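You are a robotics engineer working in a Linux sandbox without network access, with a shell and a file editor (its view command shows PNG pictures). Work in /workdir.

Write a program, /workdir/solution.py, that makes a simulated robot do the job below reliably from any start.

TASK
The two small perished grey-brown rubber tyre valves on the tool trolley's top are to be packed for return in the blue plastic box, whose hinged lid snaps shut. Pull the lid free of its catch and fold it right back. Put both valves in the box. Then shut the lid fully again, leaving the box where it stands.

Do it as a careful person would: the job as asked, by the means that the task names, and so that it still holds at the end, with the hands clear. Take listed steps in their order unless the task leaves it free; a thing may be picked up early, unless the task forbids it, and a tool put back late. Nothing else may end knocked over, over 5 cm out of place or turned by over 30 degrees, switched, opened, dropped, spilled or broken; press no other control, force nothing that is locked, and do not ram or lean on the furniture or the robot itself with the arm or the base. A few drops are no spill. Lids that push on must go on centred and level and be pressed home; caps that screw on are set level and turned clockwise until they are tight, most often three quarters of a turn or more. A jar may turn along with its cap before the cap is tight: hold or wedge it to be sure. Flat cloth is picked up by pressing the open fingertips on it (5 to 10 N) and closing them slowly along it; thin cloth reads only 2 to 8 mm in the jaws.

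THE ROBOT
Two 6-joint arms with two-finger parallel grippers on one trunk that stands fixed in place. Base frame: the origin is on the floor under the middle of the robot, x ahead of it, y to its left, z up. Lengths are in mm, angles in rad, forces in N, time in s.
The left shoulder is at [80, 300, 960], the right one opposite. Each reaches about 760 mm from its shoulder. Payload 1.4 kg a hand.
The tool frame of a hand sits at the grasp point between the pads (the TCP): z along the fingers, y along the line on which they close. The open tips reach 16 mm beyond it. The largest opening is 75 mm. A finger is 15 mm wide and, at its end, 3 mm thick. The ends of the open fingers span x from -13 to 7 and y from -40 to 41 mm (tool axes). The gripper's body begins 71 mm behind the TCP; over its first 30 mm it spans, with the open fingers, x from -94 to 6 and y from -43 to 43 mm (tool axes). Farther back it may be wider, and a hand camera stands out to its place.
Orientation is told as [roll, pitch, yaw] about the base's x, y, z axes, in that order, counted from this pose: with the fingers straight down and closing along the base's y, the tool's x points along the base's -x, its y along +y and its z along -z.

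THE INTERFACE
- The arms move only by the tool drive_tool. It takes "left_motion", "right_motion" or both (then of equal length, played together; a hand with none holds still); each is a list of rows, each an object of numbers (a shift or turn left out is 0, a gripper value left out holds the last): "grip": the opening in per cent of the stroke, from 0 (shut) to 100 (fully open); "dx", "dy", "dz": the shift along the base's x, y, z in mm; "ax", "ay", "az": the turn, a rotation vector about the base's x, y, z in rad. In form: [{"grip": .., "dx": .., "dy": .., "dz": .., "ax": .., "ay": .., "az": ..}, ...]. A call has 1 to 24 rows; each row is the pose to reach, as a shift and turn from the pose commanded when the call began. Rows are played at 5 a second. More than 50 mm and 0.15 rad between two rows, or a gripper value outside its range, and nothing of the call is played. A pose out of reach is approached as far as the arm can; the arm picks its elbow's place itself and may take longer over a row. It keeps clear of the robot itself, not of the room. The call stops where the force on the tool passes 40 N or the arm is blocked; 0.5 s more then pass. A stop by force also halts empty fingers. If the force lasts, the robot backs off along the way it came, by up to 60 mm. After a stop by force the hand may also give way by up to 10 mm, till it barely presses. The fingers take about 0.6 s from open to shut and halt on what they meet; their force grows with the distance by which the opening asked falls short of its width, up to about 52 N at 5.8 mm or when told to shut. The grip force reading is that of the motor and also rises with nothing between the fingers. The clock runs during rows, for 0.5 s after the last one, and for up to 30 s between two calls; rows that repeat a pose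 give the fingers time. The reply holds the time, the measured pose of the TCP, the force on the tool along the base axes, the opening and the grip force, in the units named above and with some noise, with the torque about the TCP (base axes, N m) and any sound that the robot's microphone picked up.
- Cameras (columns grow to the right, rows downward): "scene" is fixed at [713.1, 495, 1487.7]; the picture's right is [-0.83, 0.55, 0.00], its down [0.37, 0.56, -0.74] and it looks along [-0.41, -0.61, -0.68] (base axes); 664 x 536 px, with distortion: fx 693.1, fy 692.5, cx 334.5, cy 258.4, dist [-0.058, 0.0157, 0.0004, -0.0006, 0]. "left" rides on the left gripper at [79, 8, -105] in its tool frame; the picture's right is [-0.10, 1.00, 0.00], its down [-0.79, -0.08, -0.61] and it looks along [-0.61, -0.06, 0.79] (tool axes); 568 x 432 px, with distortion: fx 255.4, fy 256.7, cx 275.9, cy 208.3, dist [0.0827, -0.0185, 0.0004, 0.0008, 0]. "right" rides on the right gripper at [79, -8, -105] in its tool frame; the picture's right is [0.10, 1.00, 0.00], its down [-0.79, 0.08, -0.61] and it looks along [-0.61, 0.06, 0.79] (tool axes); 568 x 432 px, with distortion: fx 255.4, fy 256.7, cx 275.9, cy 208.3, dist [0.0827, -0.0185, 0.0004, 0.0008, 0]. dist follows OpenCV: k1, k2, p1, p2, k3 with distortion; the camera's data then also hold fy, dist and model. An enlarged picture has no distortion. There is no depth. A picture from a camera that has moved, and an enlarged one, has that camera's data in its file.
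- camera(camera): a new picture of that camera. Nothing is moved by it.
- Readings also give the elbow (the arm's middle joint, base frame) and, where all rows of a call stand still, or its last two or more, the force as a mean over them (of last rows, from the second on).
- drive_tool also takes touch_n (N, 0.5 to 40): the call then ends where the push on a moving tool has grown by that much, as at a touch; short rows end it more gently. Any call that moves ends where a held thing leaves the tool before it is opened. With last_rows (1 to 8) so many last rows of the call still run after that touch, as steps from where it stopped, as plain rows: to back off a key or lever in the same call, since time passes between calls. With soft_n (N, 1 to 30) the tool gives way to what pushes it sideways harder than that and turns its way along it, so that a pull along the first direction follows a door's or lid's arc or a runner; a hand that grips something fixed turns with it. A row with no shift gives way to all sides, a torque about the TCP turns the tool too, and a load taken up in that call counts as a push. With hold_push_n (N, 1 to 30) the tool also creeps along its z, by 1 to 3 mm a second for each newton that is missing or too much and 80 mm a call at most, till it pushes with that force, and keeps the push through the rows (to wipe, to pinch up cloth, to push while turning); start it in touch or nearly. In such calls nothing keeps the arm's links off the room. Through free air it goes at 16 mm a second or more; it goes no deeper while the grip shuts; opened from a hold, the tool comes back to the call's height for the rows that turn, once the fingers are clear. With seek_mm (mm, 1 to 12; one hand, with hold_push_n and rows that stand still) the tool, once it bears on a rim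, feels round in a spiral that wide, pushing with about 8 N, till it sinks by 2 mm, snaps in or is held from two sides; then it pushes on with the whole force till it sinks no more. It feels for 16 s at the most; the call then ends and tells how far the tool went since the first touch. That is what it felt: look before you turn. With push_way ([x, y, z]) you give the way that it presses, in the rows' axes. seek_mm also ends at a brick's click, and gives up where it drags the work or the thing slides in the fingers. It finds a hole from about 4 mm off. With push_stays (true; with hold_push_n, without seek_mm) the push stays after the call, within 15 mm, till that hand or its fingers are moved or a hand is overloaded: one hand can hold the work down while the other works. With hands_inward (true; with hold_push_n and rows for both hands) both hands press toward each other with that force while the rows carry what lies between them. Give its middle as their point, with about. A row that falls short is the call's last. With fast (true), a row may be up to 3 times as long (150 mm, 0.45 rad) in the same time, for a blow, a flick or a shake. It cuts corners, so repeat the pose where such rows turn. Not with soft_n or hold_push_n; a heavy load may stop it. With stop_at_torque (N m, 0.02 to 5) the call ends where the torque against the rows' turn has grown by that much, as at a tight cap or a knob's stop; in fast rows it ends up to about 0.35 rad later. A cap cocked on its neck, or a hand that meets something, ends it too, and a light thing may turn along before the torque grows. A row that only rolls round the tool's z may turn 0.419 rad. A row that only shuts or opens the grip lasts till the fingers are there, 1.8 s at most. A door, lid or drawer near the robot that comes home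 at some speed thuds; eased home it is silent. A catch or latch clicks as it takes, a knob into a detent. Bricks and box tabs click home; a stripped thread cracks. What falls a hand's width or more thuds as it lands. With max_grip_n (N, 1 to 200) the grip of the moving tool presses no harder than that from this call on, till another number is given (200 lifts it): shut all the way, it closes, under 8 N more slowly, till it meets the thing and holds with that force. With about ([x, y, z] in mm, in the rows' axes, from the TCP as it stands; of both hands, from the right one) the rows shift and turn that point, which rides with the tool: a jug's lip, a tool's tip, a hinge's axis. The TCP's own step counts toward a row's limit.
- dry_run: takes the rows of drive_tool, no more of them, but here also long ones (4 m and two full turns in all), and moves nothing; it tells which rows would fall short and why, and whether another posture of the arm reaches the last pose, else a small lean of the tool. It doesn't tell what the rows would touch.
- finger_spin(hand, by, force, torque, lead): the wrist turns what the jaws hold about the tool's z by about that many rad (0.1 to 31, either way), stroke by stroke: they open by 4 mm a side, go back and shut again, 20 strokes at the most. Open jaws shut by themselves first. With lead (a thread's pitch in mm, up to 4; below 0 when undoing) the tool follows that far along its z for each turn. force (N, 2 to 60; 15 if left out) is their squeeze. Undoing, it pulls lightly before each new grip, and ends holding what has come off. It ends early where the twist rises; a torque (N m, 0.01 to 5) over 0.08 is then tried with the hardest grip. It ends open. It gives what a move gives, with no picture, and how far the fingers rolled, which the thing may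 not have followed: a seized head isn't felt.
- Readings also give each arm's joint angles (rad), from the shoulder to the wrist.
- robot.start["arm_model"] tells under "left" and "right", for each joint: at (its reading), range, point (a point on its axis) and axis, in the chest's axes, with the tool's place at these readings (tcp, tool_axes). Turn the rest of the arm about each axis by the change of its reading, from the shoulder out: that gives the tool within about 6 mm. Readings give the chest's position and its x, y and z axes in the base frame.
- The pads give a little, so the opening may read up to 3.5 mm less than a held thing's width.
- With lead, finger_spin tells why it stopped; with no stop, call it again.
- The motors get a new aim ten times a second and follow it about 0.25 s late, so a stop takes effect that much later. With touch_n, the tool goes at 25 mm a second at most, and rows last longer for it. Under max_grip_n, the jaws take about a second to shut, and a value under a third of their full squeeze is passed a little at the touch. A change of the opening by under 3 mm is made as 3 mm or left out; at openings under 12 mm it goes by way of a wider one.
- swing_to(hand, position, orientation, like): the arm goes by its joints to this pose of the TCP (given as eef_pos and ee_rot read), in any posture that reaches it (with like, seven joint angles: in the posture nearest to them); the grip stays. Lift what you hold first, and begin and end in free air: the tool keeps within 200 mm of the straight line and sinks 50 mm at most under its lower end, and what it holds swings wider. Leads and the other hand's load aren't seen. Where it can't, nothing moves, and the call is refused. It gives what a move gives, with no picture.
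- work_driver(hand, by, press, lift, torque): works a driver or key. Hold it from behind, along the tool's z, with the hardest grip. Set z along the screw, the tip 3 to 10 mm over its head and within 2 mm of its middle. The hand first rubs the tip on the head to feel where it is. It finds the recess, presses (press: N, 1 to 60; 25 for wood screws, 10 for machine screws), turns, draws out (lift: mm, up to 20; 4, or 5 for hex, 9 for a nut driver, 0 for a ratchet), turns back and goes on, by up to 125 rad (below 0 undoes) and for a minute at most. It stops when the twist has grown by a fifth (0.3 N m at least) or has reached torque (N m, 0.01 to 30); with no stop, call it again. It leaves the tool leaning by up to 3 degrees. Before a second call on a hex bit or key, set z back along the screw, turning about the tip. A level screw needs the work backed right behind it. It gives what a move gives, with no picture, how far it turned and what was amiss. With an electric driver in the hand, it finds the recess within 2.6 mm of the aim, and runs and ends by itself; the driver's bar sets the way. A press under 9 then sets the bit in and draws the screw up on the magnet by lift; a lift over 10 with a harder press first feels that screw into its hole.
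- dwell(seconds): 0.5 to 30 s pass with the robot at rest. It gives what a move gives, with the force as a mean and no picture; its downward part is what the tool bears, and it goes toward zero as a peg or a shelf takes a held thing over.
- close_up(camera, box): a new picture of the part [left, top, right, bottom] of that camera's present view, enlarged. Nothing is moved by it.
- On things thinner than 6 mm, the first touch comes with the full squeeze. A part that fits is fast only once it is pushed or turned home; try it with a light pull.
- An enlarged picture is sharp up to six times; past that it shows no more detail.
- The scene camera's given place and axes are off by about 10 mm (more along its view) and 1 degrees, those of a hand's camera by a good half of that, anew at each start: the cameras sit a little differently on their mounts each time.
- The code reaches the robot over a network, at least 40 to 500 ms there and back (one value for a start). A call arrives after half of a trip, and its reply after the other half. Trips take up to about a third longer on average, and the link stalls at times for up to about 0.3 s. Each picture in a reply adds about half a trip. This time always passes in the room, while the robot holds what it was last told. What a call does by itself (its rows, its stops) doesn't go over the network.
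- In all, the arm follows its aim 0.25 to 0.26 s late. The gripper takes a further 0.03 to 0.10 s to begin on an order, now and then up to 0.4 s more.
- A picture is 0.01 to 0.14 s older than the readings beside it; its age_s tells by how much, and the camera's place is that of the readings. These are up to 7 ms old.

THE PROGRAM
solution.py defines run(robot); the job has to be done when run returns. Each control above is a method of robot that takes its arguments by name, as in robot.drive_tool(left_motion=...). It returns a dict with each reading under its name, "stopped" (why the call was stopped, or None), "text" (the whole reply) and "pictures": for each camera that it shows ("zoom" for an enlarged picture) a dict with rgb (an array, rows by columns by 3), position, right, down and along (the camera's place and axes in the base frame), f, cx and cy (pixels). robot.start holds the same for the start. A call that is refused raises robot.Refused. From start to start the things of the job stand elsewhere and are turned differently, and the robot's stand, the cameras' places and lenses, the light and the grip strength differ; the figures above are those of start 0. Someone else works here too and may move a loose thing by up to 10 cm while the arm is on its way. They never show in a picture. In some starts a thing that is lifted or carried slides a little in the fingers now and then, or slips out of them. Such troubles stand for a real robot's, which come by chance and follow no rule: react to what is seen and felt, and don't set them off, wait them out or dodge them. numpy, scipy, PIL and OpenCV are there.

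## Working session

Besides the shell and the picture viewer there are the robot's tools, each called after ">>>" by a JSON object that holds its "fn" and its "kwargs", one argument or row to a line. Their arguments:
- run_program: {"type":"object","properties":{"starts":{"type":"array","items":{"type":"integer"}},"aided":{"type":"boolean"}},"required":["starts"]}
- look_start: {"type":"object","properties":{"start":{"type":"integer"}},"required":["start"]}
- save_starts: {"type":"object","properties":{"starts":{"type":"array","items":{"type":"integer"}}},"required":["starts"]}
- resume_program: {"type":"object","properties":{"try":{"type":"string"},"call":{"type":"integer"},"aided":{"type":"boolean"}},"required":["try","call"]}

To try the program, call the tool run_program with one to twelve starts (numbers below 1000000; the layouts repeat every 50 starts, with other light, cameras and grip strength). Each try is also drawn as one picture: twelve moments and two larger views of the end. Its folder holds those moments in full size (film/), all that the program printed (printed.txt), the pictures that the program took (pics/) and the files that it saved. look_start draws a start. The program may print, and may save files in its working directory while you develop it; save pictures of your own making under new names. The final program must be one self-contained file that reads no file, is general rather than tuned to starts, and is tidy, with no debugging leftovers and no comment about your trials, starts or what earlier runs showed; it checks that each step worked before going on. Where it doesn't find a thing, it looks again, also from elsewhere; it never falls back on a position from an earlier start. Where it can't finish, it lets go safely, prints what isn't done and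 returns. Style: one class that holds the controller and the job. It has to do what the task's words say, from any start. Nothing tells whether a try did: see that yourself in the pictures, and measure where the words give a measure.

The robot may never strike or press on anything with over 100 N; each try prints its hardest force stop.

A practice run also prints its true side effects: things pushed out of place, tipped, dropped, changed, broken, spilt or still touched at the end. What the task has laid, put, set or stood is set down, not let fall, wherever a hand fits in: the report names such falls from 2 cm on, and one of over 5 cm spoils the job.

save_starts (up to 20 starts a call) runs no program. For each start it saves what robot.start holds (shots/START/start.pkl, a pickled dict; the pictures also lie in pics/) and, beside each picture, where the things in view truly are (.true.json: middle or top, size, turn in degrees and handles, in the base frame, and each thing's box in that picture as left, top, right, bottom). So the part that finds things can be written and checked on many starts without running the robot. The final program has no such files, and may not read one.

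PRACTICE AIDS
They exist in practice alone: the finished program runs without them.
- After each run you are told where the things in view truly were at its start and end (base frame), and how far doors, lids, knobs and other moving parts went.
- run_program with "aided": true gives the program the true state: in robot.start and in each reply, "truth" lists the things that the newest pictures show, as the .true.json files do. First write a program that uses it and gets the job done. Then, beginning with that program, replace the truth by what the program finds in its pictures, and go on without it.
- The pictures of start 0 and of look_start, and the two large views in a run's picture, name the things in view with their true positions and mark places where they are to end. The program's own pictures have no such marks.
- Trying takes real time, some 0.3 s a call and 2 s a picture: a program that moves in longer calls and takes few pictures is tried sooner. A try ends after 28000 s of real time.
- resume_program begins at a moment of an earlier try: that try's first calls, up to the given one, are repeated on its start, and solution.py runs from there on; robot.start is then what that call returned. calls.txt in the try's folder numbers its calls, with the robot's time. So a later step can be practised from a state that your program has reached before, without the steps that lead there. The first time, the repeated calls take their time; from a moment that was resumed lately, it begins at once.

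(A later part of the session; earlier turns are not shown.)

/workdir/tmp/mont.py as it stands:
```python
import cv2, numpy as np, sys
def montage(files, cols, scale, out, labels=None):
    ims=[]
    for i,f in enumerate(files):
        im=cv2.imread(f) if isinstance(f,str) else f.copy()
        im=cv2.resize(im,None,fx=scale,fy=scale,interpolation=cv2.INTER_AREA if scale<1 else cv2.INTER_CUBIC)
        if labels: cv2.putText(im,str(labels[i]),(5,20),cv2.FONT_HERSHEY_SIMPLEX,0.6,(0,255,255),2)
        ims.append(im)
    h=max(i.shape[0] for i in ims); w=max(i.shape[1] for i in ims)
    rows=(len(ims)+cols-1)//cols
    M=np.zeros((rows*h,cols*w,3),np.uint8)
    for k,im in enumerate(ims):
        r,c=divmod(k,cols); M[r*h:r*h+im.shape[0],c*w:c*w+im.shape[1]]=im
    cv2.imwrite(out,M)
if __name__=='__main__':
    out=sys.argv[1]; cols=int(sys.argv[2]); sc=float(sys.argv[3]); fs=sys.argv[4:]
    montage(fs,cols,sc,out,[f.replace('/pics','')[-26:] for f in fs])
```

```bash
mkdir -p /workdir/src && cd /workdir && cat > src/00_head.py <<'E'
"""Pack two tyre valves into the snap-lid box on the tool trolley.

Lengths are in mm, angles in degrees unless they are joint angles, forces in N. Poses are 4 x 4
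matrices. The box frame lies on the mat under the box's middle, with x toward the lid's tab.
"""
import cv2
import numpy as np
from scipy import ndimage
from scipy.spatial.transform import Rotation

LEFT, RIGHT = 'left', 'right'
UP = np.array([0.0, 0.0, 1.0])
MAT = 770.0                                           # height of the trolley's top
STIFFNESS = np.array([80, 80, 80, 10, 10, 10.0])      # of the joints, N m per rad
FRICTION = np.array([3, 13, 10, 5, 6, 4]) * 1e-3      # by which a joint trails its aim, rad


def pose(turn=np.eye(3), place=(0, 0, 0)):
    T = np.eye(4)
    T[:3, :3], T[:3, 3] = turn, place
    return T


def rot(vector):
    return cv2.Rodrigues(np.asarray(vector, float))[0]


def shift(x=0.0, y=0.0, z=0.0):
    return pose(place=(x, y, z))


def turn(axis, degrees):
    return pose(rot(np.radians(degrees) * np.eye(3)['xyz'.index(axis)]))


def apply(T, points):
    return np.asarray(points, float) @ T[:3, :3].T + T[:3, 3]


def twist(A, B):
    """Shift and rotation vector, along the base axes, that lead from pose A to pose B."""
    return np.r_[B[:3, 3] - A[:3, 3], Rotation.from_matrix(B[:3, :3] @ A[:3, :3].T).as_rotvec()]


def moved(T, step):
    return pose(rot(step[3:]) @ T[:3, :3], T[:3, 3] + step[:3])


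def wrap(degrees):
    return (degrees + 180) % 360 - 180


def heading(vector):
    return np.degrees(np.arctan2(vector[1], vector[0]))


def flat(spot):
    """Frame on the mat at spot = (x, y, heading)."""
    return shift(spot[0], spot[1], MAT) @ turn('z', spot[2])


def pointing(at, side, lean, roll=0.0, point=(2, 0, 16)):
    """Tool pose that puts a point of the fingers at a place, the hand leaning toward one side."""
    down = pose(np.diag([-1.0, 1.0, -1.0]))
    return (shift(*at) @ turn('z', side) @ turn('y', lean) @ turn('z', roll) @ down
            @ shift(*-np.asarray(point, float)))


inv = np.linalg.inv
norm = np.linalg.norm


class ValvePacker:
    def __init__(self, robot):
        self.robot = robot
        self.now = dict(robot.start)
        self.arm = {hand: self.read_arm(hand) for hand in (LEFT, RIGHT)}
        self.aim = {hand: self.reading(hand) for hand in self.arm}
        self.lag = {hand: np.array([-FRICTION, FRICTION]) for hand in self.arm}
        self.load = {hand: np.zeros(6) for hand in self.arm}
        self.error = {hand: np.zeros(6) for hand in self.arm}
        self.mount = {hand: np.zeros(3) for hand in self.arm}

E
cat > src/10_arms.py <<'E'
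    # ------------------------------------------------------------------ arms

    def read_arm(self, hand):
        model, used = self.now['arm_model'][hand], [0, 1, 3, 4, 5, 6]
        chest = pose(np.array(self.now['chest axes']).T, self.now['chest position'])
        axes = np.array(model['axis'])[used] @ chest[:3, :3].T
        tool_turn = Rotation.from_matrix(chest[:3, :3] @ np.array(model['tool_axes']).T).as_matrix()
        return dict(at=np.array(model['at'])[used], range=np.array(model['range'])[used].T,
                    points=apply(chest, np.array(model['point'])[used]),
                    axes=axes / norm(axes, axis=1)[:, None],
                    tool=pose(tool_turn, apply(chest, model['tcp'])))

    def chain(self, hand, joints):
        """The tool's pose, and a point on and the direction of each joint's axis."""
        arm, T, points, axes = self.arm[hand], np.eye(4), [], []
        for point, axis, angle in zip(arm['points'], arm['axes'], joints - arm['at']):
            points.append(apply(T, point))
            axes.append(T[:3, :3] @ axis)
            R = rot(axis * angle)
            T = T @ pose(R, point - R @ point)
        return T @ arm['tool'], np.array(points), np.array(axes)

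    def solve(self, hand, target, seed=None, margin=0.0):
        """Joint angles for a pose as the motors read it, and by how much they miss it."""
        low, high = self.arm[hand]['range']
        joints = self.arm[hand]['at'] if seed is None else seed
        for _ in range(50):
            T, points, axes = self.chain(hand, joints)
            miss = twist(T, target) * [1, 1, 1, 200, 200, 200]
            if norm(miss) < 0.05:
                break
            J = np.vstack([np.cross(axes, T[:3, 3] - points).T, 200 * axes.T])
            step = np.linalg.solve(J.T @ J + 60 * np.eye(6), J.T @ miss)
            joints = np.clip(joints + step / max(1, abs(step).max() / 0.4), low + margin, high - margin)
        return joints, norm(miss)

    def reaches(self, hand, target, margin=0.06):
        return self.solve(hand, target, margin=margin)[1] < 1

    def reading(self, hand):
        R = Rotation.from_euler('xyz', self.now[hand + '_ee_rot']).as_matrix()
        return pose(R @ np.diag([-1.0, 1.0, -1.0]), self.now[hand + '_eef_pos'])

    def joints(self, hand, T=None):
        seed = np.array(self.now[hand + '_joint angles'])[[0, 1, 3, 4, 5, 6]]
        return self.solve(hand, self.reading(hand) if T is None else T, seed, margin=-0.2)[0]

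    def tool(self, hand):
        """The tool's pose: its reading, put right by what the hand's camera last showed."""
        T, error = self.reading(hand), self.error[hand]
        return pose(T[:3, :3] @ rot(error[3:]), T[:3, 3] + error[:3])

    def as_read(self, hand, T):
        error = self.error[hand]
        return pose(T[:3, :3] @ rot(-error[3:]), T[:3, 3] - error[:3])

    def gap(self, hand):
        return self.now[hand + '_finger_gap']

    def drive(self, paths, gaps=None, **options):
        """Plays lists of commanded poses; tells whether they were played to their end."""
        count = max(map(len, paths.values()))
        for first in range(0, count, 24):
            motions = {}
            for hand, path in paths.items():
                part = (path + path[-1:] * count)[first:min(first + 24, count)]
                grip = {'grip': float(gaps[hand]) / 0.75} if hand in (gaps or {}) else {}
                motions[hand + '_motion'] = [
                    dict(zip(('dx', 'dy', 'dz', 'ax', 'ay', 'az'), twist(self.aim[hand], T).tolist()), **grip)
                    for T in part]
                self.aim[hand] = part[-1]
            reply = self.robot.drive_tool(**motions, **options)
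            self.now.update(reply)
            if reply['stopped'] or 'out of reach' in reply['text']:
                for hand in paths:
                    self.aim[hand], self.load[hand] = self.reading(hand), np.zeros(6)
                return False
        return True

    def follow(self, plans, gaps=None, rest=0, learn=True, **options):
        """Plays lists of (joint angles, joint torques), aiming beyond them by friction and load."""
        paths, ways = {}, {}
        for hand, plan in plans.items():
            joints, last = self.joints(hand), self.aim[hand]
            T, points, axes = self.chain(hand, joints)
            levers = np.maximum(norm(np.cross(axes, T[:3, 3] - points), axis=1), 60)
            lead = np.clip(self.joints(hand, last) - joints - self.load[hand] / STIFFNESS, *self.lag[hand])
            way, path = np.full(6, -1), []
            for goal, torques in plan:
                turning = abs(goal - joints) * levers > 0.35
                way = np.where(turning, goal > joints, way)
                lead = np.where(turning, np.where(goal > joints, self.lag[hand][1], self.lag[hand][0]), lead)
                joints = np.where(turning, goal, joints)
                aim = np.clip(joints + lead + torques / STIFFNESS, *(self.arm[hand]['range'] + [[0.004], [-0.004]]))
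                step = twist(last, self.chain(hand, aim)[0])
                rows = int(max(norm(step[:3]) / 48, norm(step[3:]) / 0.145)) + 1
                path += [moved(last, step * (row + 1) / rows) for row in range(rows)]
                last = path[-1]
            paths[hand], ways[hand], self.load[hand] = path + [last] * rest, way, torques
        done = self.drive(paths, gaps, **options)
        for hand in plans if done and learn else ():
            miss = plans[hand][-1][0] - self.joints(hand)
            for joint in np.flatnonzero(ways[hand] >= 0):
                side = ways[hand][joint]
                limits = sorted([0, (2 * side - 1) * 2.5 * FRICTION[joint]])
                self.lag[hand][side, joint] = np.clip(self.lag[hand][side, joint] + 0.8 * miss[joint], *limits)
        return done

    def plan(self, hand, stages):
        """Joint angles and torques for stages of (tool pose, force that the fingertips exert)."""
        joints, rows = self.joints(hand), []
        for T, force in stages:
            joints, _ = self.solve(hand, self.as_read(hand, T), joints, margin=0.01)
            T, points, axes = self.chain(hand, joints)
            rows.append((joints, np.cross(axes, apply(T, (2, 0, 16)) - points) @ force / 1000))
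        return rows

    @staticmethod
    def line(start, end, stride=35.0, force=np.zeros(3)):
        step = twist(start, end)
        rows = int(max(norm(step[:3]) / stride, norm(step[3:]) / 0.11)) + 1
        return [(moved(start, step * (row + 1) / rows), force) for row in range(rows)]

    def move(self, hand, *targets, stride=35.0, gap=None, within=None, **options):
        """Straight moves through free air; with within, the last pose is met that closely."""
        stages = [(self.tool(hand), None)]
        for T in targets:
            stages += self.line(stages[-1][0], T, stride)
        done = self.follow({hand: self.plan(hand, stages[1:])}, None if gap is None else {hand: gap}, **options)
        for _ in range(3 if within else 0):
            if not done or norm(self.tool(hand)[:3, 3] - targets[-1][:3, 3]) < within:
                break
            done = self.follow({hand: self.plan(hand, stages[-1:])}, rest=1)
        return done

    def swing(self, targets, gaps=None):
        """Moves by the joints, for hands that are high above the trolley."""
        plans = {}
        for hand, T in targets.items():
            start, (end, _) = self.joints(hand), self.solve(hand, self.as_read(hand, T), margin=0.02)
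            samples = [self.chain(hand, start + (end - start) * t)[0] for t in np.linspace(0, 1, 9)]
            steps = np.array([twist(A, B) for A, B in zip(samples, samples[1:])])
            rows = int(8 * max(norm(steps[:, :3], axis=1).max() / 44, norm(steps[:, 3:], axis=1).max() / 0.135)) + 1
            plans[hand] = [(start + (end - start) * (row + 1) / rows, np.zeros(6)) for row in range(rows)]
        return self.follow(plans, gaps, rest=1)

    def press(self, stages, gaps=None, rest=1):
        """Plays stages of (tool pose, force) in contact, with one hand or both."""
        return self.follow({hand: self.plan(hand, rows) for hand, rows in stages.items()}, gaps, rest, learn=False)

E
cat > build.py <<'E'
import glob,sys
code=''.join(open(f).read() for f in sorted(glob.glob('/workdir/src/*.py')))
open('/workdir/job.py','w').write(code)
if 'final' in sys.argv: open('/workdir/solution.py','w').write(code)
E
cat > dev.py <<'E'
"""development wrapper: logs calls, saves pictures and truth"""
import pickle, numpy as np, cv2, traceback
from job import *
np.set_printoptions(precision=1,suppress=True,linewidth=200)
class Spy:
    def __init__(s,robot): s._r=robot; s.start=robot.start; s.Refused=robot.Refused; s.n=0; s.truth=robot.start.get('truth'); s.last=dict(robot.start); s.tag=''; s.log=[]
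    def __getattr__(s,name):
        def call(**kw):
            r=getattr(s._r,name)(**kw); s.n+=1
            if name!='dry_run': s.last.update(r)
            if r.get('truth'): s.truth=r['truth']
            if name in('camera','close_up'):
                P=r['pictures']; P=P.get('zoom') or P[kw['camera']]
                nm='p%03d_%s%s'%(s.n,kw['camera'][0],s.tag)
                Q=dict(P); Q['rgb']=cv2.imencode('.png',P['rgb'][...,::-1])[1].tobytes()
                pickle.dump((Q,{k:v for k,v in s.last.items() if k not in('pictures','text')},kw),open(nm+'.pkl','wb'))
            else:
                extra=[l[:150] for l in r['text'].split('\n') if l and not l.startswith(('left_','right_','left joints','right joints','chest','clock','stops so far'))]
                if extra or r['stopped']: print('   !! call',s.n,r['stopped'],extra)
            return r
        return call
def load(f):
    P,now,kw=pickle.load(open(f,'rb')); P['rgb']=cv2.imdecode(np.frombuffer(P['rgb'],np.uint8),1)[...,::-1].copy(); return P,now,kw
def things(truth,name): return [t for t in truth or [] if t['name']==name and 'centre' in t]
def true_spot(truth):
    b=things(truth,'lunch box')
    return np.array([*b[0]['centre'][:2],wrap(b[0]['yaw']-90)]) if b else None
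def state(truth):
    b=things(truth,'lunch box'); l=things(truth,'lunch box lid')
    return 'BOX %s tilt %s LID %s'%(true_spot(truth),[t['tilt'] for t in b],[t['now'] for t in l])
E
python build.py && cat > solution.py <<'E'
import sys; sys.path.insert(0,'/workdir')
from dev import *
def run(robot):
    r=Spy(robot); s=ValvePacker(r); spot=true_spot(r.truth); rng=np.random.default_rng(int(spot[0]*1000+spot[1]))
    s.follow({h:s.plan(h,s.line(s.tool(h),shift(-40,0,130)@s.tool(h))) for h in s.arm},{LEFT:0,RIGHT:0})
    s.swing({LEFT:pointing((370,190,1040),170,10),RIGHT:pointing((350,-150,1040),195,5)})
    for c in('left','right','scene'): r.camera(camera=c)
    s.swing({RIGHT:pointing((250,-300,1020),180,0)})
    B=flat(spot)
    for k in range(3):
        for t in range(50):
            p=[(95,70),(95,-70),(-95,70),(-95,-70),(35,130),(-35,130),(35,-130),(-35,-130)][rng.integers(8)]
            at=apply(B,(*p,130)); rad=at[:2]-[60,300]; T=pointing(at,heading(-rad),np.interp(norm(rad),[540,630],[22,35]))
            if s.reaches(LEFT,T): break
        s.swing({LEFT:shift(z=50)@T}); s.move(LEFT,T); r.camera(camera='left'); s.move(LEFT,shift(z=50)@T)
    s.swing({LEFT:pointing((370,190,1040),170,10)}); r.camera(camera='left')
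    for h in s.arm: print(h,s.lag[h]*1000)
E
```

```text
(no output)
```

>>> {"fn": "run_program", "kwargs": {
  "starts": [50,51,52,53,55,57,59,60,61,63,66,79],
  "aided": true
}}

```text
start 50: the program ran to its end; ended at 37 s after 21 calls; force stops 0; side effects: none; picture: runs/036_start50/film.png
truly, at the start (base frame, mm): lunch box lid middle [470.0, 136.0, 837.0], turned to -0.0 degrees (shut 0.0, open 105.0); perished snap-in valve middle [523.0, -150.0, 779.0], turned -133.0 degrees; perished snap-in valve middle [523.0, -199.0, 779.0], turned -172.0 degrees; leak finder bottle middle [520.0, -295.0, 865.0], turned -110.0 degrees; lunch box middle [470.0, 139.0, 791.0], turned 2.0 degrees; paste brush middle [643.0, -123.0, 778.0], turned -98.0 degrees; sockets drawer middle [488.0, -5.0, 676.0], slid to 0.0 (shut 0.0, open 349.0); spanners drawer middle [488.0, -5.0, 601.0], slid to 0.0 (shut 0.0, open 349.0)
truly, at the end (base frame, mm): lunch box lid middle [470.0, 136.0, 837.0], turned to -0.0 degrees (shut 0.0, open 105.0); perished snap-in valve middle [523.0, -150.0, 779.0], turned -133.0 degrees; perished snap-in valve middle [523.0, -199.0, 779.0], turned -172.0 degrees; lunch box middle [470.0, 139.0, 791.0], turned 2.0 degrees; leak finder bottle middle [520.0, -295.0, 865.0], turned -110.0 degrees; sockets drawer middle [488.0, -5.0, 676.0], slid to 0.0 (shut 0.0, open 349.0)
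truly, parts that move: lunch box lid turns from 0 (shut) to 105 (open) degrees: -0 at the start, -0 to -0 on the way, -0 at the end; sockets drawer slides from 0 (shut) to 349 (open) mm: 0 at the start, 0 to 0 on the way, 0 at the end; spanners drawer slides from 0 (shut) to 349 (open) mm: 0 at the start, 0 to 0 on the way, 0 at the end; valves drawer slides from 0 (shut) to 349 (open) mm: 0 at the start, 0 to 0 on the way, 0 at the end
left [[  0.   -5.2 -16.8  -9.3  -5.2  -1.1]
 [  0.2   9.7   8.3  12.5   7.8   1.1]]
right [[ 0.  -5.6 -4.4 -5.  -4.2 -4.4]
 [ 1.4 13.   8.7  0.   4.3  1.9]]

start 51: the program ran to its end; ended at 38 s after 21 calls; force stops 0; side effects: none; picture: runs/036_start51/film.png
truly, at the start (base frame, mm): lunch box lid middle [452.0, 83.0, 837.0], turned to -0.0 degrees (shut 0.0, open 105.0); perished snap-in valve middle [523.0, -150.0, 779.0], turned -133.0 degrees; perished snap-in valve middle [523.0, -199.0, 779.0], turned -172.0 degrees; leak finder bottle middle [520.0, -295.0, 865.0], turned -110.0 degrees; lunch box middle [454.0, 84.0, 791.0], turned -63.0 degrees; paste brush middle [643.0, -123.0, 778.0], turned -98.0 degrees; sockets drawer middle [488.0, -5.0, 676.0], slid to 0.0 (shut 0.0, open 349.0); spanners drawer middle [488.0, -5.0, 601.0], slid to 0.0 (shut 0.0, open 349.0)
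truly, at the end (base frame, mm): lunch box lid middle [452.0, 83.0, 837.0], turned to -0.0 degrees (shut 0.0, open 105.0); perished snap-in valve middle [523.0, -150.0, 779.0], turned -133.0 degrees; perished snap-in valve middle [523.0, -199.0, 779.0], turned -172.0 degrees; lunch box middle [454.0, 84.0, 791.0], turned -63.0 degrees; leak finder bottle middle [520.0, -295.0, 865.0], turned -110.0 degrees; sockets drawer middle [488.0, -5.0, 676.0], slid to 0.0 (shut 0.0, open 349.0)
truly, parts that move: lunch box lid turns from 0 (shut) to 105 (open) degrees: -0 at the start, -0 to -0 on the way, -0 at the end; sockets drawer slides from 0 (shut) to 349 (open) mm: 0 at the start, 0 to 0 on the way, 0 at the end; spanners drawer slides from 0 (shut) to 349 (open) mm: 0 at the start, 0 to 0 on the way, 0 at the end; valves drawer slides from 0 (shut) to 349 (open) mm: 0 at the start, 0 to 0 on the way, 0 at the end
left [[ -2.5  -6.4 -11.3 -12.1  -3.4  -6.5]
 [  0.   10.4   4.8   7.3   3.1   3.7]]
right [[ 0.  -4.4 -9.4 -5.  -1.8 -0.6]
 [ 2.5 13.   7.1  2.1  3.1  2.4]]

start 52: the program ran to its end; ended at 38 s after 21 calls; force stops 0; side effects: none; picture: runs/036_start52/film.png
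truly, at the start (base frame, mm): lunch box lid middle [492.0, 168.0, 837.0], turned to -0.0 degrees (shut 0.0, open 105.0); perished snap-in valve middle [473.0, -150.0, 779.0], turned -133.0 degrees; perished snap-in valve middle [473.0, -199.0, 779.0], turned -172.0 degrees; leak finder bottle middle [470.0, -295.0, 865.0], turned -110.0 degrees; lunch box middle [491.0, 165.0, 791.0], turned 161.0 degrees; paste brush middle [593.0, -123.0, 778.0], turned -98.0 degrees; sockets drawer middle [438.0, -5.0, 676.0], slid to 0.0 (shut 0.0, open 349.0); spanners drawer middle [438.0, -5.0, 601.0], slid to 0.0 (shut 0.0, open 349.0); long tyre lever middle [690.0, -5.0, 777.0], turned -88.0 degrees
truly, at the end (base frame, mm): lunch box lid middle [492.0, 168.0, 837.0], turned to -0.0 degrees (shut 0.0, open 105.0); perished snap-in valve middle [473.0, -150.0, 779.0], turned -133.0 degrees; perished snap-in valve middle [473.0, -199.0, 779.0], turned -172.0 degrees; leak finder bottle middle [470.0, -295.0, 865.0], turned -110.0 degrees; lunch box middle [491.0, 165.0, 791.0], turned 161.0 degrees; sockets drawer middle [438.0, -5.0, 676.0], slid to 0.0 (shut 0.0, open 349.0)
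truly, parts that move: lunch box lid turns from 0 (shut) to 105 (open) degrees: -0 at the start, -0 to -0 on the way, -0 at the end; sockets drawer slides from 0 (shut) to 349 (open) mm: 0 at the start, 0 to 0 on the way, 0 at the end; spanners drawer slides from 0 (shut) to 349 (open) mm: 0 at the start, 0 to 0 on the way, 0 at the end; valves drawer slides from 0 (shut) to 349 (open) mm: 0 at the start, 0 to 0 on the way, 0 at the end; found parts drawer slides from 0 (shut) to 120 (open) mm: 0 at the start, 0 to 0 on the way, 0 at the end
left [[-2.7 -1.9 -8.1 -8.9 -7.7 -5.7]
 [ 1.5 12.9  0.9  7.   2.7  0.7]]
right [[-1.  -3.6  0.   0.  -4.3  0. ]
 [ 2.4 13.   4.8  0.   5.1  5.7]]

start 53: the program ran to its end; ended at 52 s after 23 calls; force stops 0; side effects: none; picture: runs/036_start53/film.png
truly, at the start (base frame, mm): lunch box lid middle [461.0, 204.0, 837.0], turned to -0.0 degrees (shut 0.0, open 105.0); perished snap-in valve middle [523.0, -100.0, 779.0], turned -133.0 degrees; perished snap-in valve middle [523.0, -149.0, 779.0], turned -172.0 degrees; leak finder bottle middle [520.0, -245.0, 865.0], turned -110.0 degrees; lunch box middle [459.0, 206.0, 791.0], turned 53.0 degrees; fire hose nozzle middle [670.0, -465.0, 975.0], turned -90.0 degrees; paste brush middle [643.0, -73.0, 778.0], turned -98.0 degrees; sockets drawer middle [488.0, 45.0, 676.0], slid to 0.0 (shut 0.0, open 349.0); spanners drawer middle [488.0, 45.0, 601.0], slid to 0.0 (shut 0.0, open 349.0); long tyre lever middle [740.0, 45.0, 777.0], turned -88.0 degrees
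truly, at the end (base frame, mm): lunch box lid middle [461.0, 204.0, 837.0], turned to -0.0 degrees (shut 0.0, open 105.0); perished snap-in valve middle [523.0, -100.0, 779.0], turned -133.0 degrees; perished snap-in valve middle [523.0, -149.0, 779.0], turned -172.0 degrees; lunch box middle [459.0, 206.0, 791.0], turned 53.0 degrees; leak finder bottle middle [520.0, -245.0, 865.0], turned -110.0 degrees; sockets drawer middle [488.0, 45.0, 676.0], slid to 0.0 (shut 0.0, open 349.0)
truly, parts that move: lunch box lid turns from 0 (shut) to 105 (open) degrees: -0 at the start, -0 to -0 on the way, -0 at the end; sockets drawer slides from 0 (shut) to 349 (open) mm: 0 at the start, 0 to 0 on the way, 0 at the end; spanners drawer slides from 0 (shut) to 349 (open) mm: 0 at the start, 0 to 0 on the way, 0 at the end; fire hose door turns from 0 (shut) to 70 (open) degrees: 0 at the start, 0 to 0 on the way, 0 at the end; valves drawer slides from 0 (shut) to 349 (open) mm: 0 at the start, 0 to 0 on the way, 0 at the end
left [[-0.7 -3.  -6.7 -7.8 -1.9 -2.9]
 [ 2.5  3.   7.5  0.6  4.2 10. ]]
right [[-1.2 -4.2 -4.2 -5.  -4.6 -3.7]
 [ 5.9 13.   7.3  3.8  5.6 10. ]]

start 55: the program ran to its end; ended at 39 s after 21 calls; force stops 0; side effects: none; picture: runs/036_start55/film.png
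truly, at the start (base frame, mm): lunch box lid middle [540.0, 117.0, 837.0], turned to -0.0 degrees (shut 0.0, open 105.0); perished snap-in valve middle [573.0, -100.0, 779.0], turned -133.0 degrees; perished snap-in valve middle [573.0, -149.0, 779.0], turned -172.0 degrees; leak finder bottle middle [570.0, -245.0, 865.0], turned -110.0 degrees; lunch box middle [543.0, 117.0, 791.0], turned -87.0 degrees; sockets drawer middle [538.0, 45.0, 676.0], slid to 0.0 (shut 0.0, open 349.0); paste brush middle [693.0, -73.0, 778.0], turned -98.0 degrees; spanners drawer middle [538.0, 45.0, 601.0], slid to 0.0 (shut 0.0, open 349.0)
truly, at the end (base frame, mm): lunch box lid middle [540.0, 117.0, 837.0], turned to -0.0 degrees (shut 0.0, open 105.0); perished snap-in valve middle [573.0, -100.0, 779.0], turned -133.0 degrees; perished snap-in valve middle [573.0, -149.0, 779.0], turned -172.0 degrees; lunch box middle [543.0, 117.0, 791.0], turned -87.0 degrees; leak finder bottle middle [570.0, -245.0, 865.0], turned -110.0 degrees
truly, parts that move: lunch box lid turns from 0 (shut) to 105 (open) degrees: -0 at the start, -0 to -0 on the way, -0 at the end; sockets drawer slides from 0 (shut) to 349 (open) mm: 0 at the start, 0 to 0 on the way, 0 at the end; spanners drawer slides from 0 (shut) to 349 (open) mm: 0 at the start, 0 to 0 on the way, 0 at the end; valves drawer slides from 0 (shut) to 349 (open) mm: 0 at the start, 0 to 0 on the way, 0 at the end
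left [[ -2.2 -12.3  -3.2  -6.5  -5.3  -5.9]
 [  1.3  12.7   5.5   1.6   4.7   4.8]]
right [[ -2.7  -6.8 -14.5  -2.2  -4.   -9.2]
 [  2.4  13.    8.5   2.8   6.1   4. ]]

start 57: the program ran to its end; ended at 57 s after 23 calls; force stops 0; side effects: none; picture: runs/036_start57/film.png
truly, at the start (base frame, mm): lunch box lid middle [478.0, 205.0, 837.0], turned to -0.0 degrees (shut 0.0, open 105.0); perished snap-in valve middle [523.0, -100.0, 779.0], turned -133.0 degrees; perished snap-in valve middle [523.0, -149.0, 779.0], turned -172.0 degrees; leak finder bottle middle [520.0, -245.0, 865.0], turned -110.0 degrees; lunch box middle [475.0, 206.0, 791.0], turned 78.0 degrees; fire hose nozzle middle [670.0, -465.0, 975.0], turned -90.0 degrees; paste brush middle [643.0, -73.0, 778.0], turned -98.0 degrees; sockets drawer middle [488.0, 45.0, 676.0], slid to 0.0 (shut 0.0, open 349.0); spanners drawer middle [488.0, 45.0, 601.0], slid to 0.0 (shut 0.0, open 349.0); long tyre lever middle [740.0, 45.0, 777.0], turned -88.0 degrees
truly, at the end (base frame, mm): lunch box lid middle [478.0, 205.0, 837.0], turned to -0.0 degrees (shut 0.0, open 105.0); perished snap-in valve middle [523.0, -100.0, 779.0], turned -133.0 degrees; perished snap-in valve middle [523.0, -149.0, 779.0], turned -172.0 degrees; lunch box middle [475.0, 206.0, 791.0], turned 78.0 degrees; leak finder bottle middle [520.0, -245.0, 865.0], turned -110.0 degrees; sockets drawer middle [488.0, 45.0, 676.0], slid to 0.0 (shut 0.0, open 349.0)
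truly, parts that move: lunch box lid turns from 0 (shut) to 105 (open) degrees: -0 at the start, -0 to -0 on the way, -0 at the end; sockets drawer slides from 0 (shut) to 349 (open) mm: 0 at the start, 0 to 0 on the way, 0 at the end; spanners drawer slides from 0 (shut) to 349 (open) mm: 0 at the start, 0 to 0 on the way, 0 at the end; fire hose door turns from 0 (shut) to 70 (open) degrees: 0 at the start, 0 to 0 on the way, 0 at the end; valves drawer slides from 0 (shut) to 349 (open) mm: 0 at the start, 0 to 0 on the way, 0 at the end
left [[ -1.8  -8.1  -4.9 -11.8  -5.8  -5.8]
 [  3.    9.7   7.8   1.2   1.3   3.9]]
right [[ -6.2  -4.  -12.3  -1.1  -5.5  -6.4]
 [  4.6  13.    7.7   1.    4.5   7.8]]

start 59: the program ran to its end; ended at 51 s after 23 calls; force stops 0; side effects: none; picture: runs/036_start59/film.png
truly, at the start (base frame, mm): lunch box lid middle [583.0, 201.0, 837.0], turned to -0.0 degrees (shut 0.0, open 105.0); perished snap-in valve middle [523.0, -100.0, 779.0], turned -133.0 degrees; perished snap-in valve middle [523.0, -149.0, 779.0], turned -172.0 degrees; leak finder bottle middle [520.0, -245.0, 865.0], turned -110.0 degrees; lunch box middle [585.0, 200.0, 791.0], turned -122.0 degrees; sockets drawer middle [488.0, 45.0, 676.0], slid to 0.0 (shut 0.0, open 349.0); paste brush middle [643.0, -73.0, 778.0], turned -98.0 degrees; spanners drawer middle [488.0, 45.0, 601.0], slid to 0.0 (shut 0.0, open 349.0); long tyre lever middle [740.0, 45.0, 777.0], turned -88.0 degrees
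truly, at the end (base frame, mm): lunch box lid middle [583.0, 201.0, 837.0], turned to -0.0 degrees (shut 0.0, open 105.0); perished snap-in valve middle [523.0, -100.0, 779.0], turned -133.0 degrees; perished snap-in valve middle [523.0, -149.0, 779.0], turned -172.0 degrees; leak finder bottle middle [520.0, -245.0, 865.0], turned -110.0 degrees; lunch box middle [585.0, 200.0, 791.0], turned -122.0 degrees; sockets drawer middle [488.0, 45.0, 676.0], slid to 0.0 (shut 0.0, open 349.0)
truly, parts that move: lunch box lid turns from 0 (shut) to 105 (open) degrees: -0 at the start, -0 to -0 on the way, -0 at the end; sockets drawer slides from 0 (shut) to 349 (open) mm: 0 at the start, 0 to 0 on the way, 0 at the end; spanners drawer slides from 0 (shut) to 349 (open) mm: 0 at the start, 0 to 0 on the way, 0 at the end; fire hose door turns from 0 (shut) to 70 (open) degrees: 0 at the start, 0 to 0 on the way, 0 at the end; found parts drawer slides from 0 (shut) to 120 (open) mm: 0 at the start, 0 to 0 on the way, 0 at the end; valves drawer slides from 0 (shut) to 349 (open) mm: 0 at the start, 0 to 0 on the way, 0 at the end
left [[ -3.5  -3.3 -12.8  -4.9  -1.6  -2.6]
 [  3.   12.6   0.6  11.8   2.6   7.2]]
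right [[ 0.  -6.  -3.6 -5.  -3.4 -0. ]
 [ 3.5 13.   6.2  0.2  5.4  4.8]]

start 60: the program ran to its end; ended at 41 s after 21 calls; force stops 0; side effects: none; picture: runs/036_start60/film.png
truly, at the start (base frame, mm): lunch box lid middle [474.0, 30.0, 837.0], turned to -0.0 degrees (shut 0.0, open 105.0); perished snap-in valve middle [573.0, -150.0, 779.0], turned -133.0 degrees; perished snap-in valve middle [573.0, -199.0, 779.0], turned -172.0 degrees; leak finder bottle middle [570.0, -295.0, 865.0], turned -110.0 degrees; lunch box middle [477.0, 30.0, 791.0], turned -91.0 degrees; paste brush middle [693.0, -123.0, 778.0], turned -98.0 degrees; sockets drawer middle [538.0, -5.0, 676.0], slid to 0.0 (shut 0.0, open 349.0); spanners drawer middle [538.0, -5.0, 601.0], slid to 0.0 (shut 0.0, open 349.0)
truly, at the end (base frame, mm): lunch box lid middle [474.0, 30.0, 837.0], turned to -0.0 degrees (shut 0.0, open 105.0); perished snap-in valve middle [573.0, -150.0, 779.0], turned -133.0 degrees; perished snap-in valve middle [573.0, -199.0, 779.0], turned -172.0 degrees; lunch box middle [477.0, 30.0, 791.0], turned -91.0 degrees; leak finder bottle middle [570.0, -295.0, 865.0], turned -110.0 degrees
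truly, parts that move: lunch box lid turns from 0 (shut) to 105 (open) degrees: -0 at the start, -0 to -0 on the way, -0 at the end; sockets drawer slides from 0 (shut) to 349 (open) mm: 0 at the start, 0 to 0 on the way, 0 at the end; spanners drawer slides from 0 (shut) to 349 (open) mm: 0 at the start, 0 to 0 on the way, 0 at the end; valves drawer slides from 0 (shut) to 349 (open) mm: 0 at the start, 0 to 0 on the way, 0 at the end
left [[-3.9 -6.1 -9.3 -4.1 -7.  -7.6]
 [ 0.   9.6  4.6  3.9  1.2  2.5]]
right [[ -4.   -4.1 -25.   -2.1  -6.6  -9. ]
 [  3.1  13.    8.5   8.2   7.7   8. ]]

start 61: the program ran to its end; ended at 36 s after 20 calls; force stops 0; side effects: none; picture: runs/036_start61/film.png
truly, at the start (base frame, mm): lunch box lid middle [610.0, 169.0, 837.0], turned to -0.0 degrees (shut 0.0, open 105.0); perished snap-in valve middle [573.0, -100.0, 779.0], turned -133.0 degrees; perished snap-in valve middle [573.0, -149.0, 779.0], turned -172.0 degrees; leak finder bottle middle [570.0, -245.0, 865.0], turned -110.0 degrees; lunch box middle [610.0, 172.0, 791.0], turned -8.0 degrees; sockets drawer middle [538.0, 45.0, 676.0], slid to 0.0 (shut 0.0, open 349.0); paste brush middle [693.0, -73.0, 778.0], turned -98.0 degrees; spanners drawer middle [538.0, 45.0, 601.0], slid to 0.0 (shut 0.0, open 349.0)
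truly, at the end (base frame, mm): lunch box lid middle [610.0, 169.0, 837.0], turned to -0.0 degrees (shut 0.0, open 105.0); perished snap-in valve middle [573.0, -100.0, 779.0], turned -133.0 degrees; perished snap-in valve middle [573.0, -149.0, 779.0], turned -172.0 degrees; leak finder bottle middle [570.0, -245.0, 865.0], turned -110.0 degrees; lunch box middle [610.0, 172.0, 791.0], turned -8.0 degrees
truly, parts that move: lunch box lid turns from 0 (shut) to 105 (open) degrees: -0 at the start, -0 to -0 on the way, -0 at the end; sockets drawer slides from 0 (shut) to 349 (open) mm: 0 at the start, 0 to 0 on the way, 0 at the end; spanners drawer slides from 0 (shut) to 349 (open) mm: 0 at the start, 0 to 0 on the way, 0 at the end; valves drawer slides from 0 (shut) to 349 (open) mm: 0 at the start, 0 to 0 on the way, 0 at the end
left [[ -4.6  -6.8 -25.    0.   -2.6  -0.3]
 [  5.6  21.9   1.3   8.6   6.1   0.6]]
right [[ -7.4  -6.3 -16.3   0.   -6.   -4. ]
 [  7.5  13.    2.    0.8   5.4  10. ]]

start 63: the program ran to its end; ended at 42 s after 21 calls; force stops 0; side effects: none; picture: runs/036_start63/film.png
truly, at the start (base frame, mm): lunch box lid middle [401.0, 55.0, 837.0], turned to -0.0 degrees (shut 0.0, open 105.0); perished snap-in valve middle [473.0, -150.0, 779.0], turned -133.0 degrees; perished snap-in valve middle [473.0, -199.0, 779.0], turned -172.0 degrees; leak finder bottle middle [470.0, -295.0, 865.0], turned -110.0 degrees; lunch box middle [403.0, 54.0, 791.0], turned -118.0 degrees; paste brush middle [593.0, -123.0, 778.0], turned -98.0 degrees; sockets drawer middle [438.0, -5.0, 676.0], slid to 0.0 (shut 0.0, open 349.0); fire hose nozzle middle [620.0, -515.0, 975.0], turned -90.0 degrees; spanners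 drawer middle [438.0, -5.0, 601.0], slid to 0.0 (shut 0.0, open 349.0); long tyre lever middle [690.0, -5.0, 777.0], turned -88.0 degrees
truly, at the end (base frame, mm): lunch box lid middle [401.0, 55.0, 837.0], turned to -0.0 degrees (shut 0.0, open 105.0); perished snap-in valve middle [473.0, -150.0, 779.0], turned -133.0 degrees; perished snap-in valve middle [473.0, -199.0, 779.0], turned -172.0 degrees; leak finder bottle middle [470.0, -295.0, 865.0], turned -110.0 degrees; lunch box middle [403.0, 54.0, 791.0], turned -118.0 degrees; sockets drawer middle [438.0, -5.0, 676.0], slid to 0.0 (shut 0.0, open 349.0)
truly, parts that move: lunch box lid turns from 0 (shut) to 105 (open) degrees: -0 at the start, -0 to -0 on the way, -0 at the end; sockets drawer slides from 0 (shut) to 349 (open) mm: 0 at the start, 0 to 0 on the way, 0 at the end; spanners drawer slides from 0 (shut) to 349 (open) mm: 0 at the start, 0 to 0 on the way, 0 at the end; valves drawer slides from 0 (shut) to 349 (open) mm: 0 at the start, 0 to 0 on the way, 0 at the end
left [[-2.5 -6.9 -7.8 -2.5 -6.4 -9.5]
 [ 0.  13.6  1.4  4.6  3.6  4.2]]
right [[-3.3 -1.4 -5.6 -5.  -3.8 -7.5]
 [ 4.8 13.   5.3  0.   5.   5. ]]

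start 66: the program ran to its end; ended at 38 s after 21 calls; force stops 0; side effects: none; picture: runs/036_start66/film.png
truly, at the start (base frame, mm): lunch box lid middle [463.0, 110.0, 837.0], turned to -0.0 degrees (shut 0.0, open 105.0); perished snap-in valve middle [473.0, -50.0, 779.0], turned -133.0 degrees; perished snap-in valve middle [473.0, -99.0, 779.0], turned -172.0 degrees; leak finder bottle middle [470.0, -195.0, 865.0], turned -110.0 degrees; lunch box middle [460.0, 110.0, 791.0], turned 95.0 degrees; sockets drawer middle [438.0, 95.0, 676.0], slid to 0.0 (shut 0.0, open 349.0); paste brush middle [593.0, -23.0, 778.0], turned -98.0 degrees; spanners drawer middle [438.0, 95.0, 601.0], slid to 0.0 (shut 0.0, open 349.0); long tyre lever middle [690.0, 95.0, 777.0], turned -88.0 degrees; fire hose door middle [551.0, -584.0, 1152.0], turned to 0.0 degrees (shut 0.0, open 70.0); valves drawer middle [431.0, 95.0, 510.0], slid to 0.0 (shut 0.0, open 349.0)
truly, at the end (base frame, mm): lunch box lid middle [463.0, 110.0, 837.0], turned to -0.0 degrees (shut 0.0, open 105.0); perished snap-in valve middle [473.0, -50.0, 779.0], turned -133.0 degrees; perished snap-in valve middle [473.0, -99.0, 779.0], turned -172.0 degrees; lunch box middle [460.0, 110.0, 791.0], turned 95.0 degrees; leak finder bottle middle [470.0, -195.0, 865.0], turned -110.0 degrees; sockets drawer middle [438.0, 95.0, 676.0], slid to 0.0 (shut 0.0, open 349.0); fire hose door middle [551.0, -584.0, 1152.0], turned to 0.0 degrees (shut 0.0, open 70.0); paste brush middle [593.0, -23.0, 778.0], turned -98.0 degrees
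truly, parts that move: lunch box lid turns from 0 (shut) to 105 (open) degrees: -0 at the start, -0 to -0 on the way, -0 at the end; sockets drawer slides from 0 (shut) to 349 (open) mm: 0 at the start, 0 to 0 on the way, 0 at the end; spanners drawer slides from 0 (shut) to 349 (open) mm: 0 at the start, 0 to 0 on the way, 0 at the end; fire hose door turns from 0 (shut) to 70 (open) degrees: 0 at the start, 0 to 0 on the way, 0 at the end; valves drawer slides from 0 (shut) to 349 (open) mm: 0 at the start, 0 to 0 on the way, 0 at the end
left [[ -1.7   0.  -12.4  -6.7  -5.1  -6. ]
 [  0.   10.4   0.   12.5   4.9   1.8]]
right [[-2.5 -4.8 -1.5 -1.6 -4.3 -3.2]
 [ 4.1 13.   5.7  0.   5.9  7.1]]

start 79: the program ran to its end; ended at 38 s after 21 calls; force stops 0; side effects: none; picture: runs/036_start79/film.png
truly, at the start (base frame, mm): lunch box lid middle [625.0, 203.0, 837.0], turned to -0.0 degrees (shut 0.0, open 105.0); perished snap-in valve middle [573.0, -100.0, 779.0], turned -133.0 degrees; perished snap-in valve middle [573.0, -149.0, 779.0], turned -172.0 degrees; leak finder bottle middle [570.0, -245.0, 865.0], turned -110.0 degrees; lunch box middle [623.0, 205.0, 791.0], turned 48.0 degrees; sockets drawer middle [538.0, 45.0, 676.0], slid to 0.0 (shut 0.0, open 349.0); paste brush middle [693.0, -73.0, 778.0], turned -98.0 degrees; spanners drawer middle [538.0, 45.0, 601.0], slid to 0.0 (shut 0.0, open 349.0)
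truly, at the end (base frame, mm): lunch box lid middle [625.0, 203.0, 837.0], turned to -0.0 degrees (shut 0.0, open 105.0); perished snap-in valve middle [573.0, -100.0, 779.0], turned -133.0 degrees; perished snap-in valve middle [573.0, -149.0, 779.0], turned -172.0 degrees; leak finder bottle middle [570.0, -245.0, 865.0], turned -110.0 degrees; lunch box middle [623.0, 205.0, 791.0], turned 48.0 degrees
truly, parts that move: lunch box lid turns from 0 (shut) to 105 (open) degrees: -0 at the start, -0 to -0 on the way, -0 at the end; sockets drawer slides from 0 (shut) to 349 (open) mm: 0 at the start, 0 to 0 on the way, 0 at the end; spanners drawer slides from 0 (shut) to 349 (open) mm: 0 at the start, 0 to 0 on the way, 0 at the end; valves drawer slides from 0 (shut) to 349 (open) mm: 0 at the start, 0 to 0 on the way, 0 at the end
left [[ -6.3  -4.9 -15.   -1.9  -5.4  -3.2]
 [  2.2  16.6   7.8   0.9   6.5   1.5]]
right [[-2.9 -1.7 -7.8 -5.  -5.6 -6.9]
 [ 0.1 13.   2.   4.2  4.1  2.9]]
```

```bash
cd /workdir && ls runs/036_start50 runs/036_start50/pics | head -50 | tr '\n' ' ' && python tmp/mont.py tmp/m.png 4 0.8 $(for s in 50 51 53 59 60 63; do ls runs/036_start$s/pics/*_left.png | sed -n 2p;  ls runs/036_start$s/pics/*_right.png | sed -n 2p; done)
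```

```text
runs/036_start50: calls.txt film film.png p003_l.pkl p004_r.pkl p005_s.pkl p010_l.pkl p014_l.pkl p018_l.pkl p021_l.pkl pics printed.txt solution.py  runs/036_start50/pics: 000_left.json 000_left.png 000_right.json 000_right.png 000_scene.json 000_scene.png 004_left.json 004_left.png 005_right.json 005_right.png 006_scene.json 006_scene.png 013_left.json 013_left.png 018_left.json 018_left.png 023_left.json 023_left.png 026_left.json 026_left.png 
```

View /workdir/tmp/m.png

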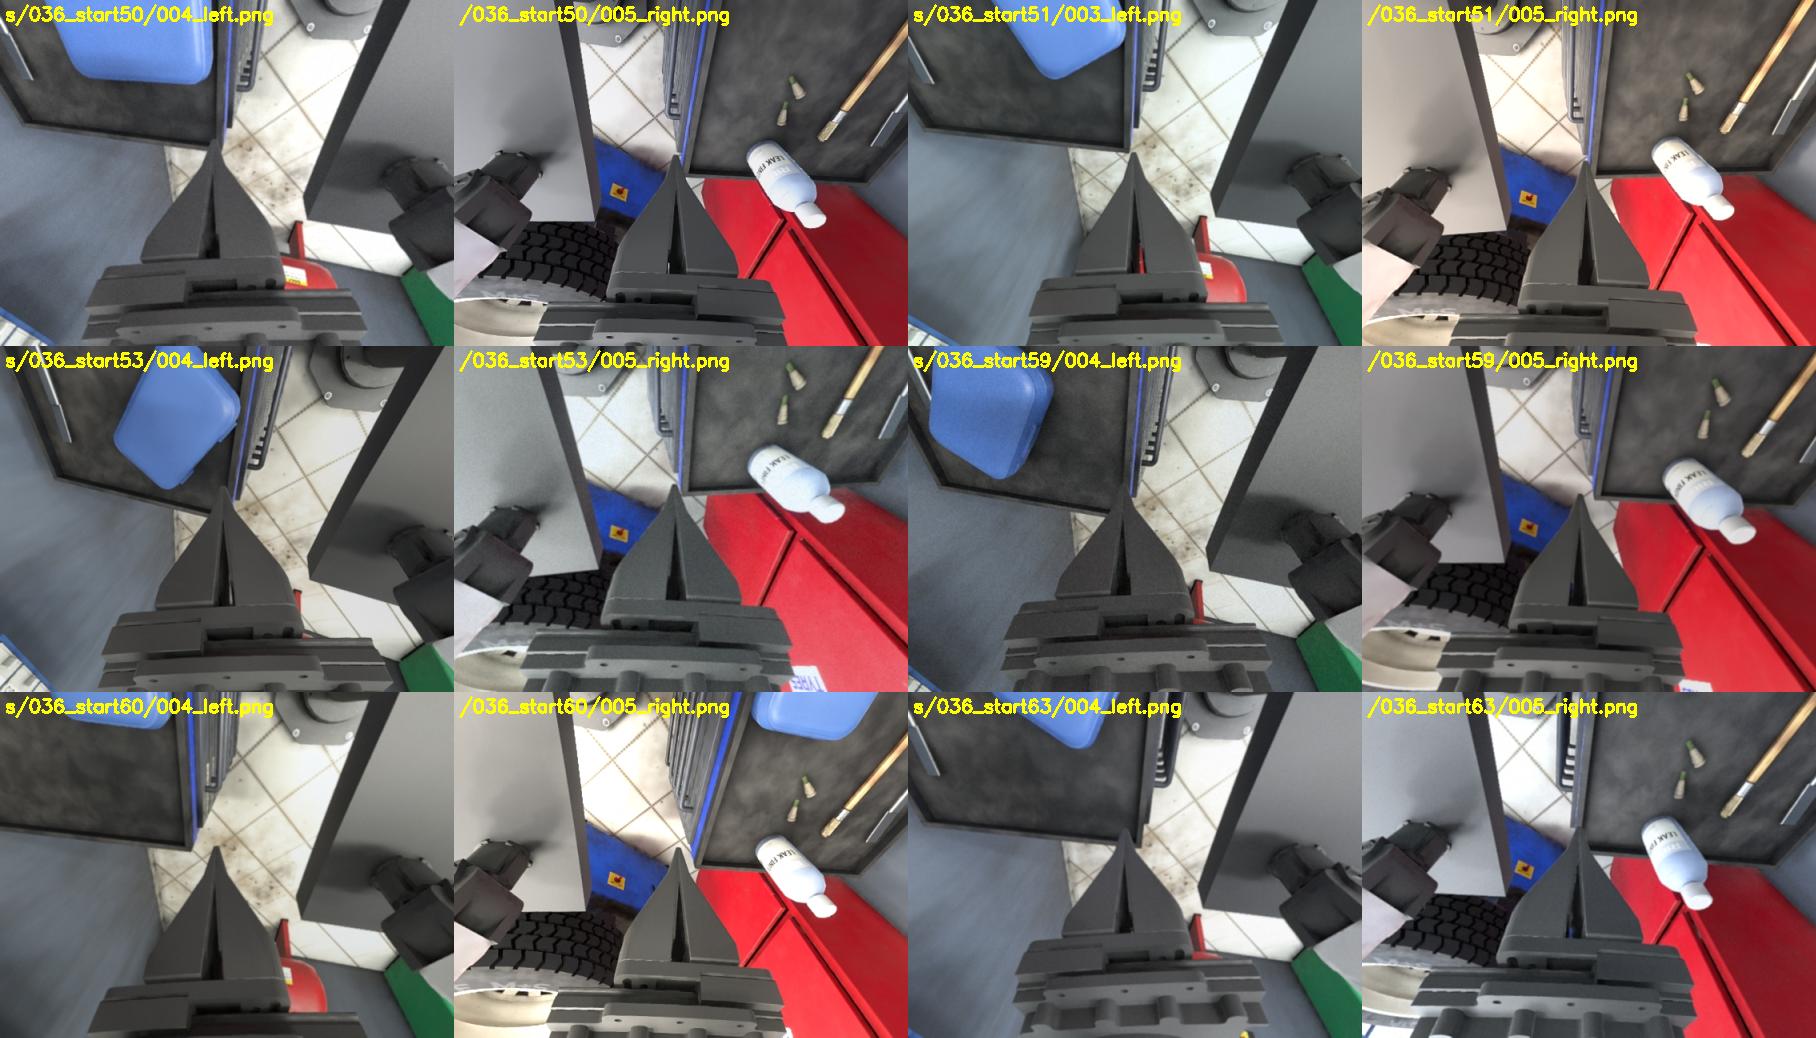

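```bash
cd /workdir && python - <<'E'
p='src/00_head.py'; s=open(p).read()
a=s.index('def pointing'); b=s.index('inv = np.linalg.inv')
s=s[:a]+'''def pointing(at, bearing, tilt, roll=0.0, point=(2, 0, 16)):
    """Tool pose with a point of the fingers at a place. They point down and, by tilt, toward the
    bearing; without roll they close across the bearing and the camera rides behind them."""
    down = pose(np.diag([-1.0, 1.0, -1.0]))
    return (shift(*at) @ turn('z', bearing) @ turn('y', -tilt) @ turn('z', roll) @ down
            @ shift(*-np.asarray(point, float)))


'''+s[b:]
open(p,'w').write(s)
E
python build.py && cat > solution.py <<'E'
import sys; sys.path.insert(0,'/workdir')
from dev import *
def run(robot):
    r=Spy(robot); s=ValvePacker(r); spot=true_spot(r.truth); rng=np.random.default_rng(int(spot[0]*1000+spot[1]))
    s.follow({h:s.plan(h,s.line(s.tool(h),shift(-40,0,130)@s.tool(h))) for h in s.arm},{LEFT:0,RIGHT:0})
    L=pointing((440,170,1060),-10,12)
    s.swing({LEFT:L,RIGHT:pointing((440,-130,1060),15,12)})
    for c in('left','right','scene'): r.camera(camera=c)
    s.swing({RIGHT:pointing((250,-300,1020),0,0)})
    B=flat(spot)
    for k in range(3):
        for t in range(50):
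            p=[(95,70),(95,-70),(-95,70),(-95,-70),(35,130),(-35,130),(35,-130),(-35,-130)][rng.integers(8)]
            at=apply(B,(*p,130)); rad=at[:2]-[60,300]; T=pointing(at,heading(rad),np.interp(norm(rad),[540,630],[22,35]))
            if s.reaches(LEFT,T): break
        s.swing({LEFT:shift(z=50)@T}); s.move(LEFT,T); r.camera(camera='left'); s.move(LEFT,shift(z=50)@T)
    s.swing({LEFT:L}); r.camera(camera='left')
E
```

```text
(no output)
```

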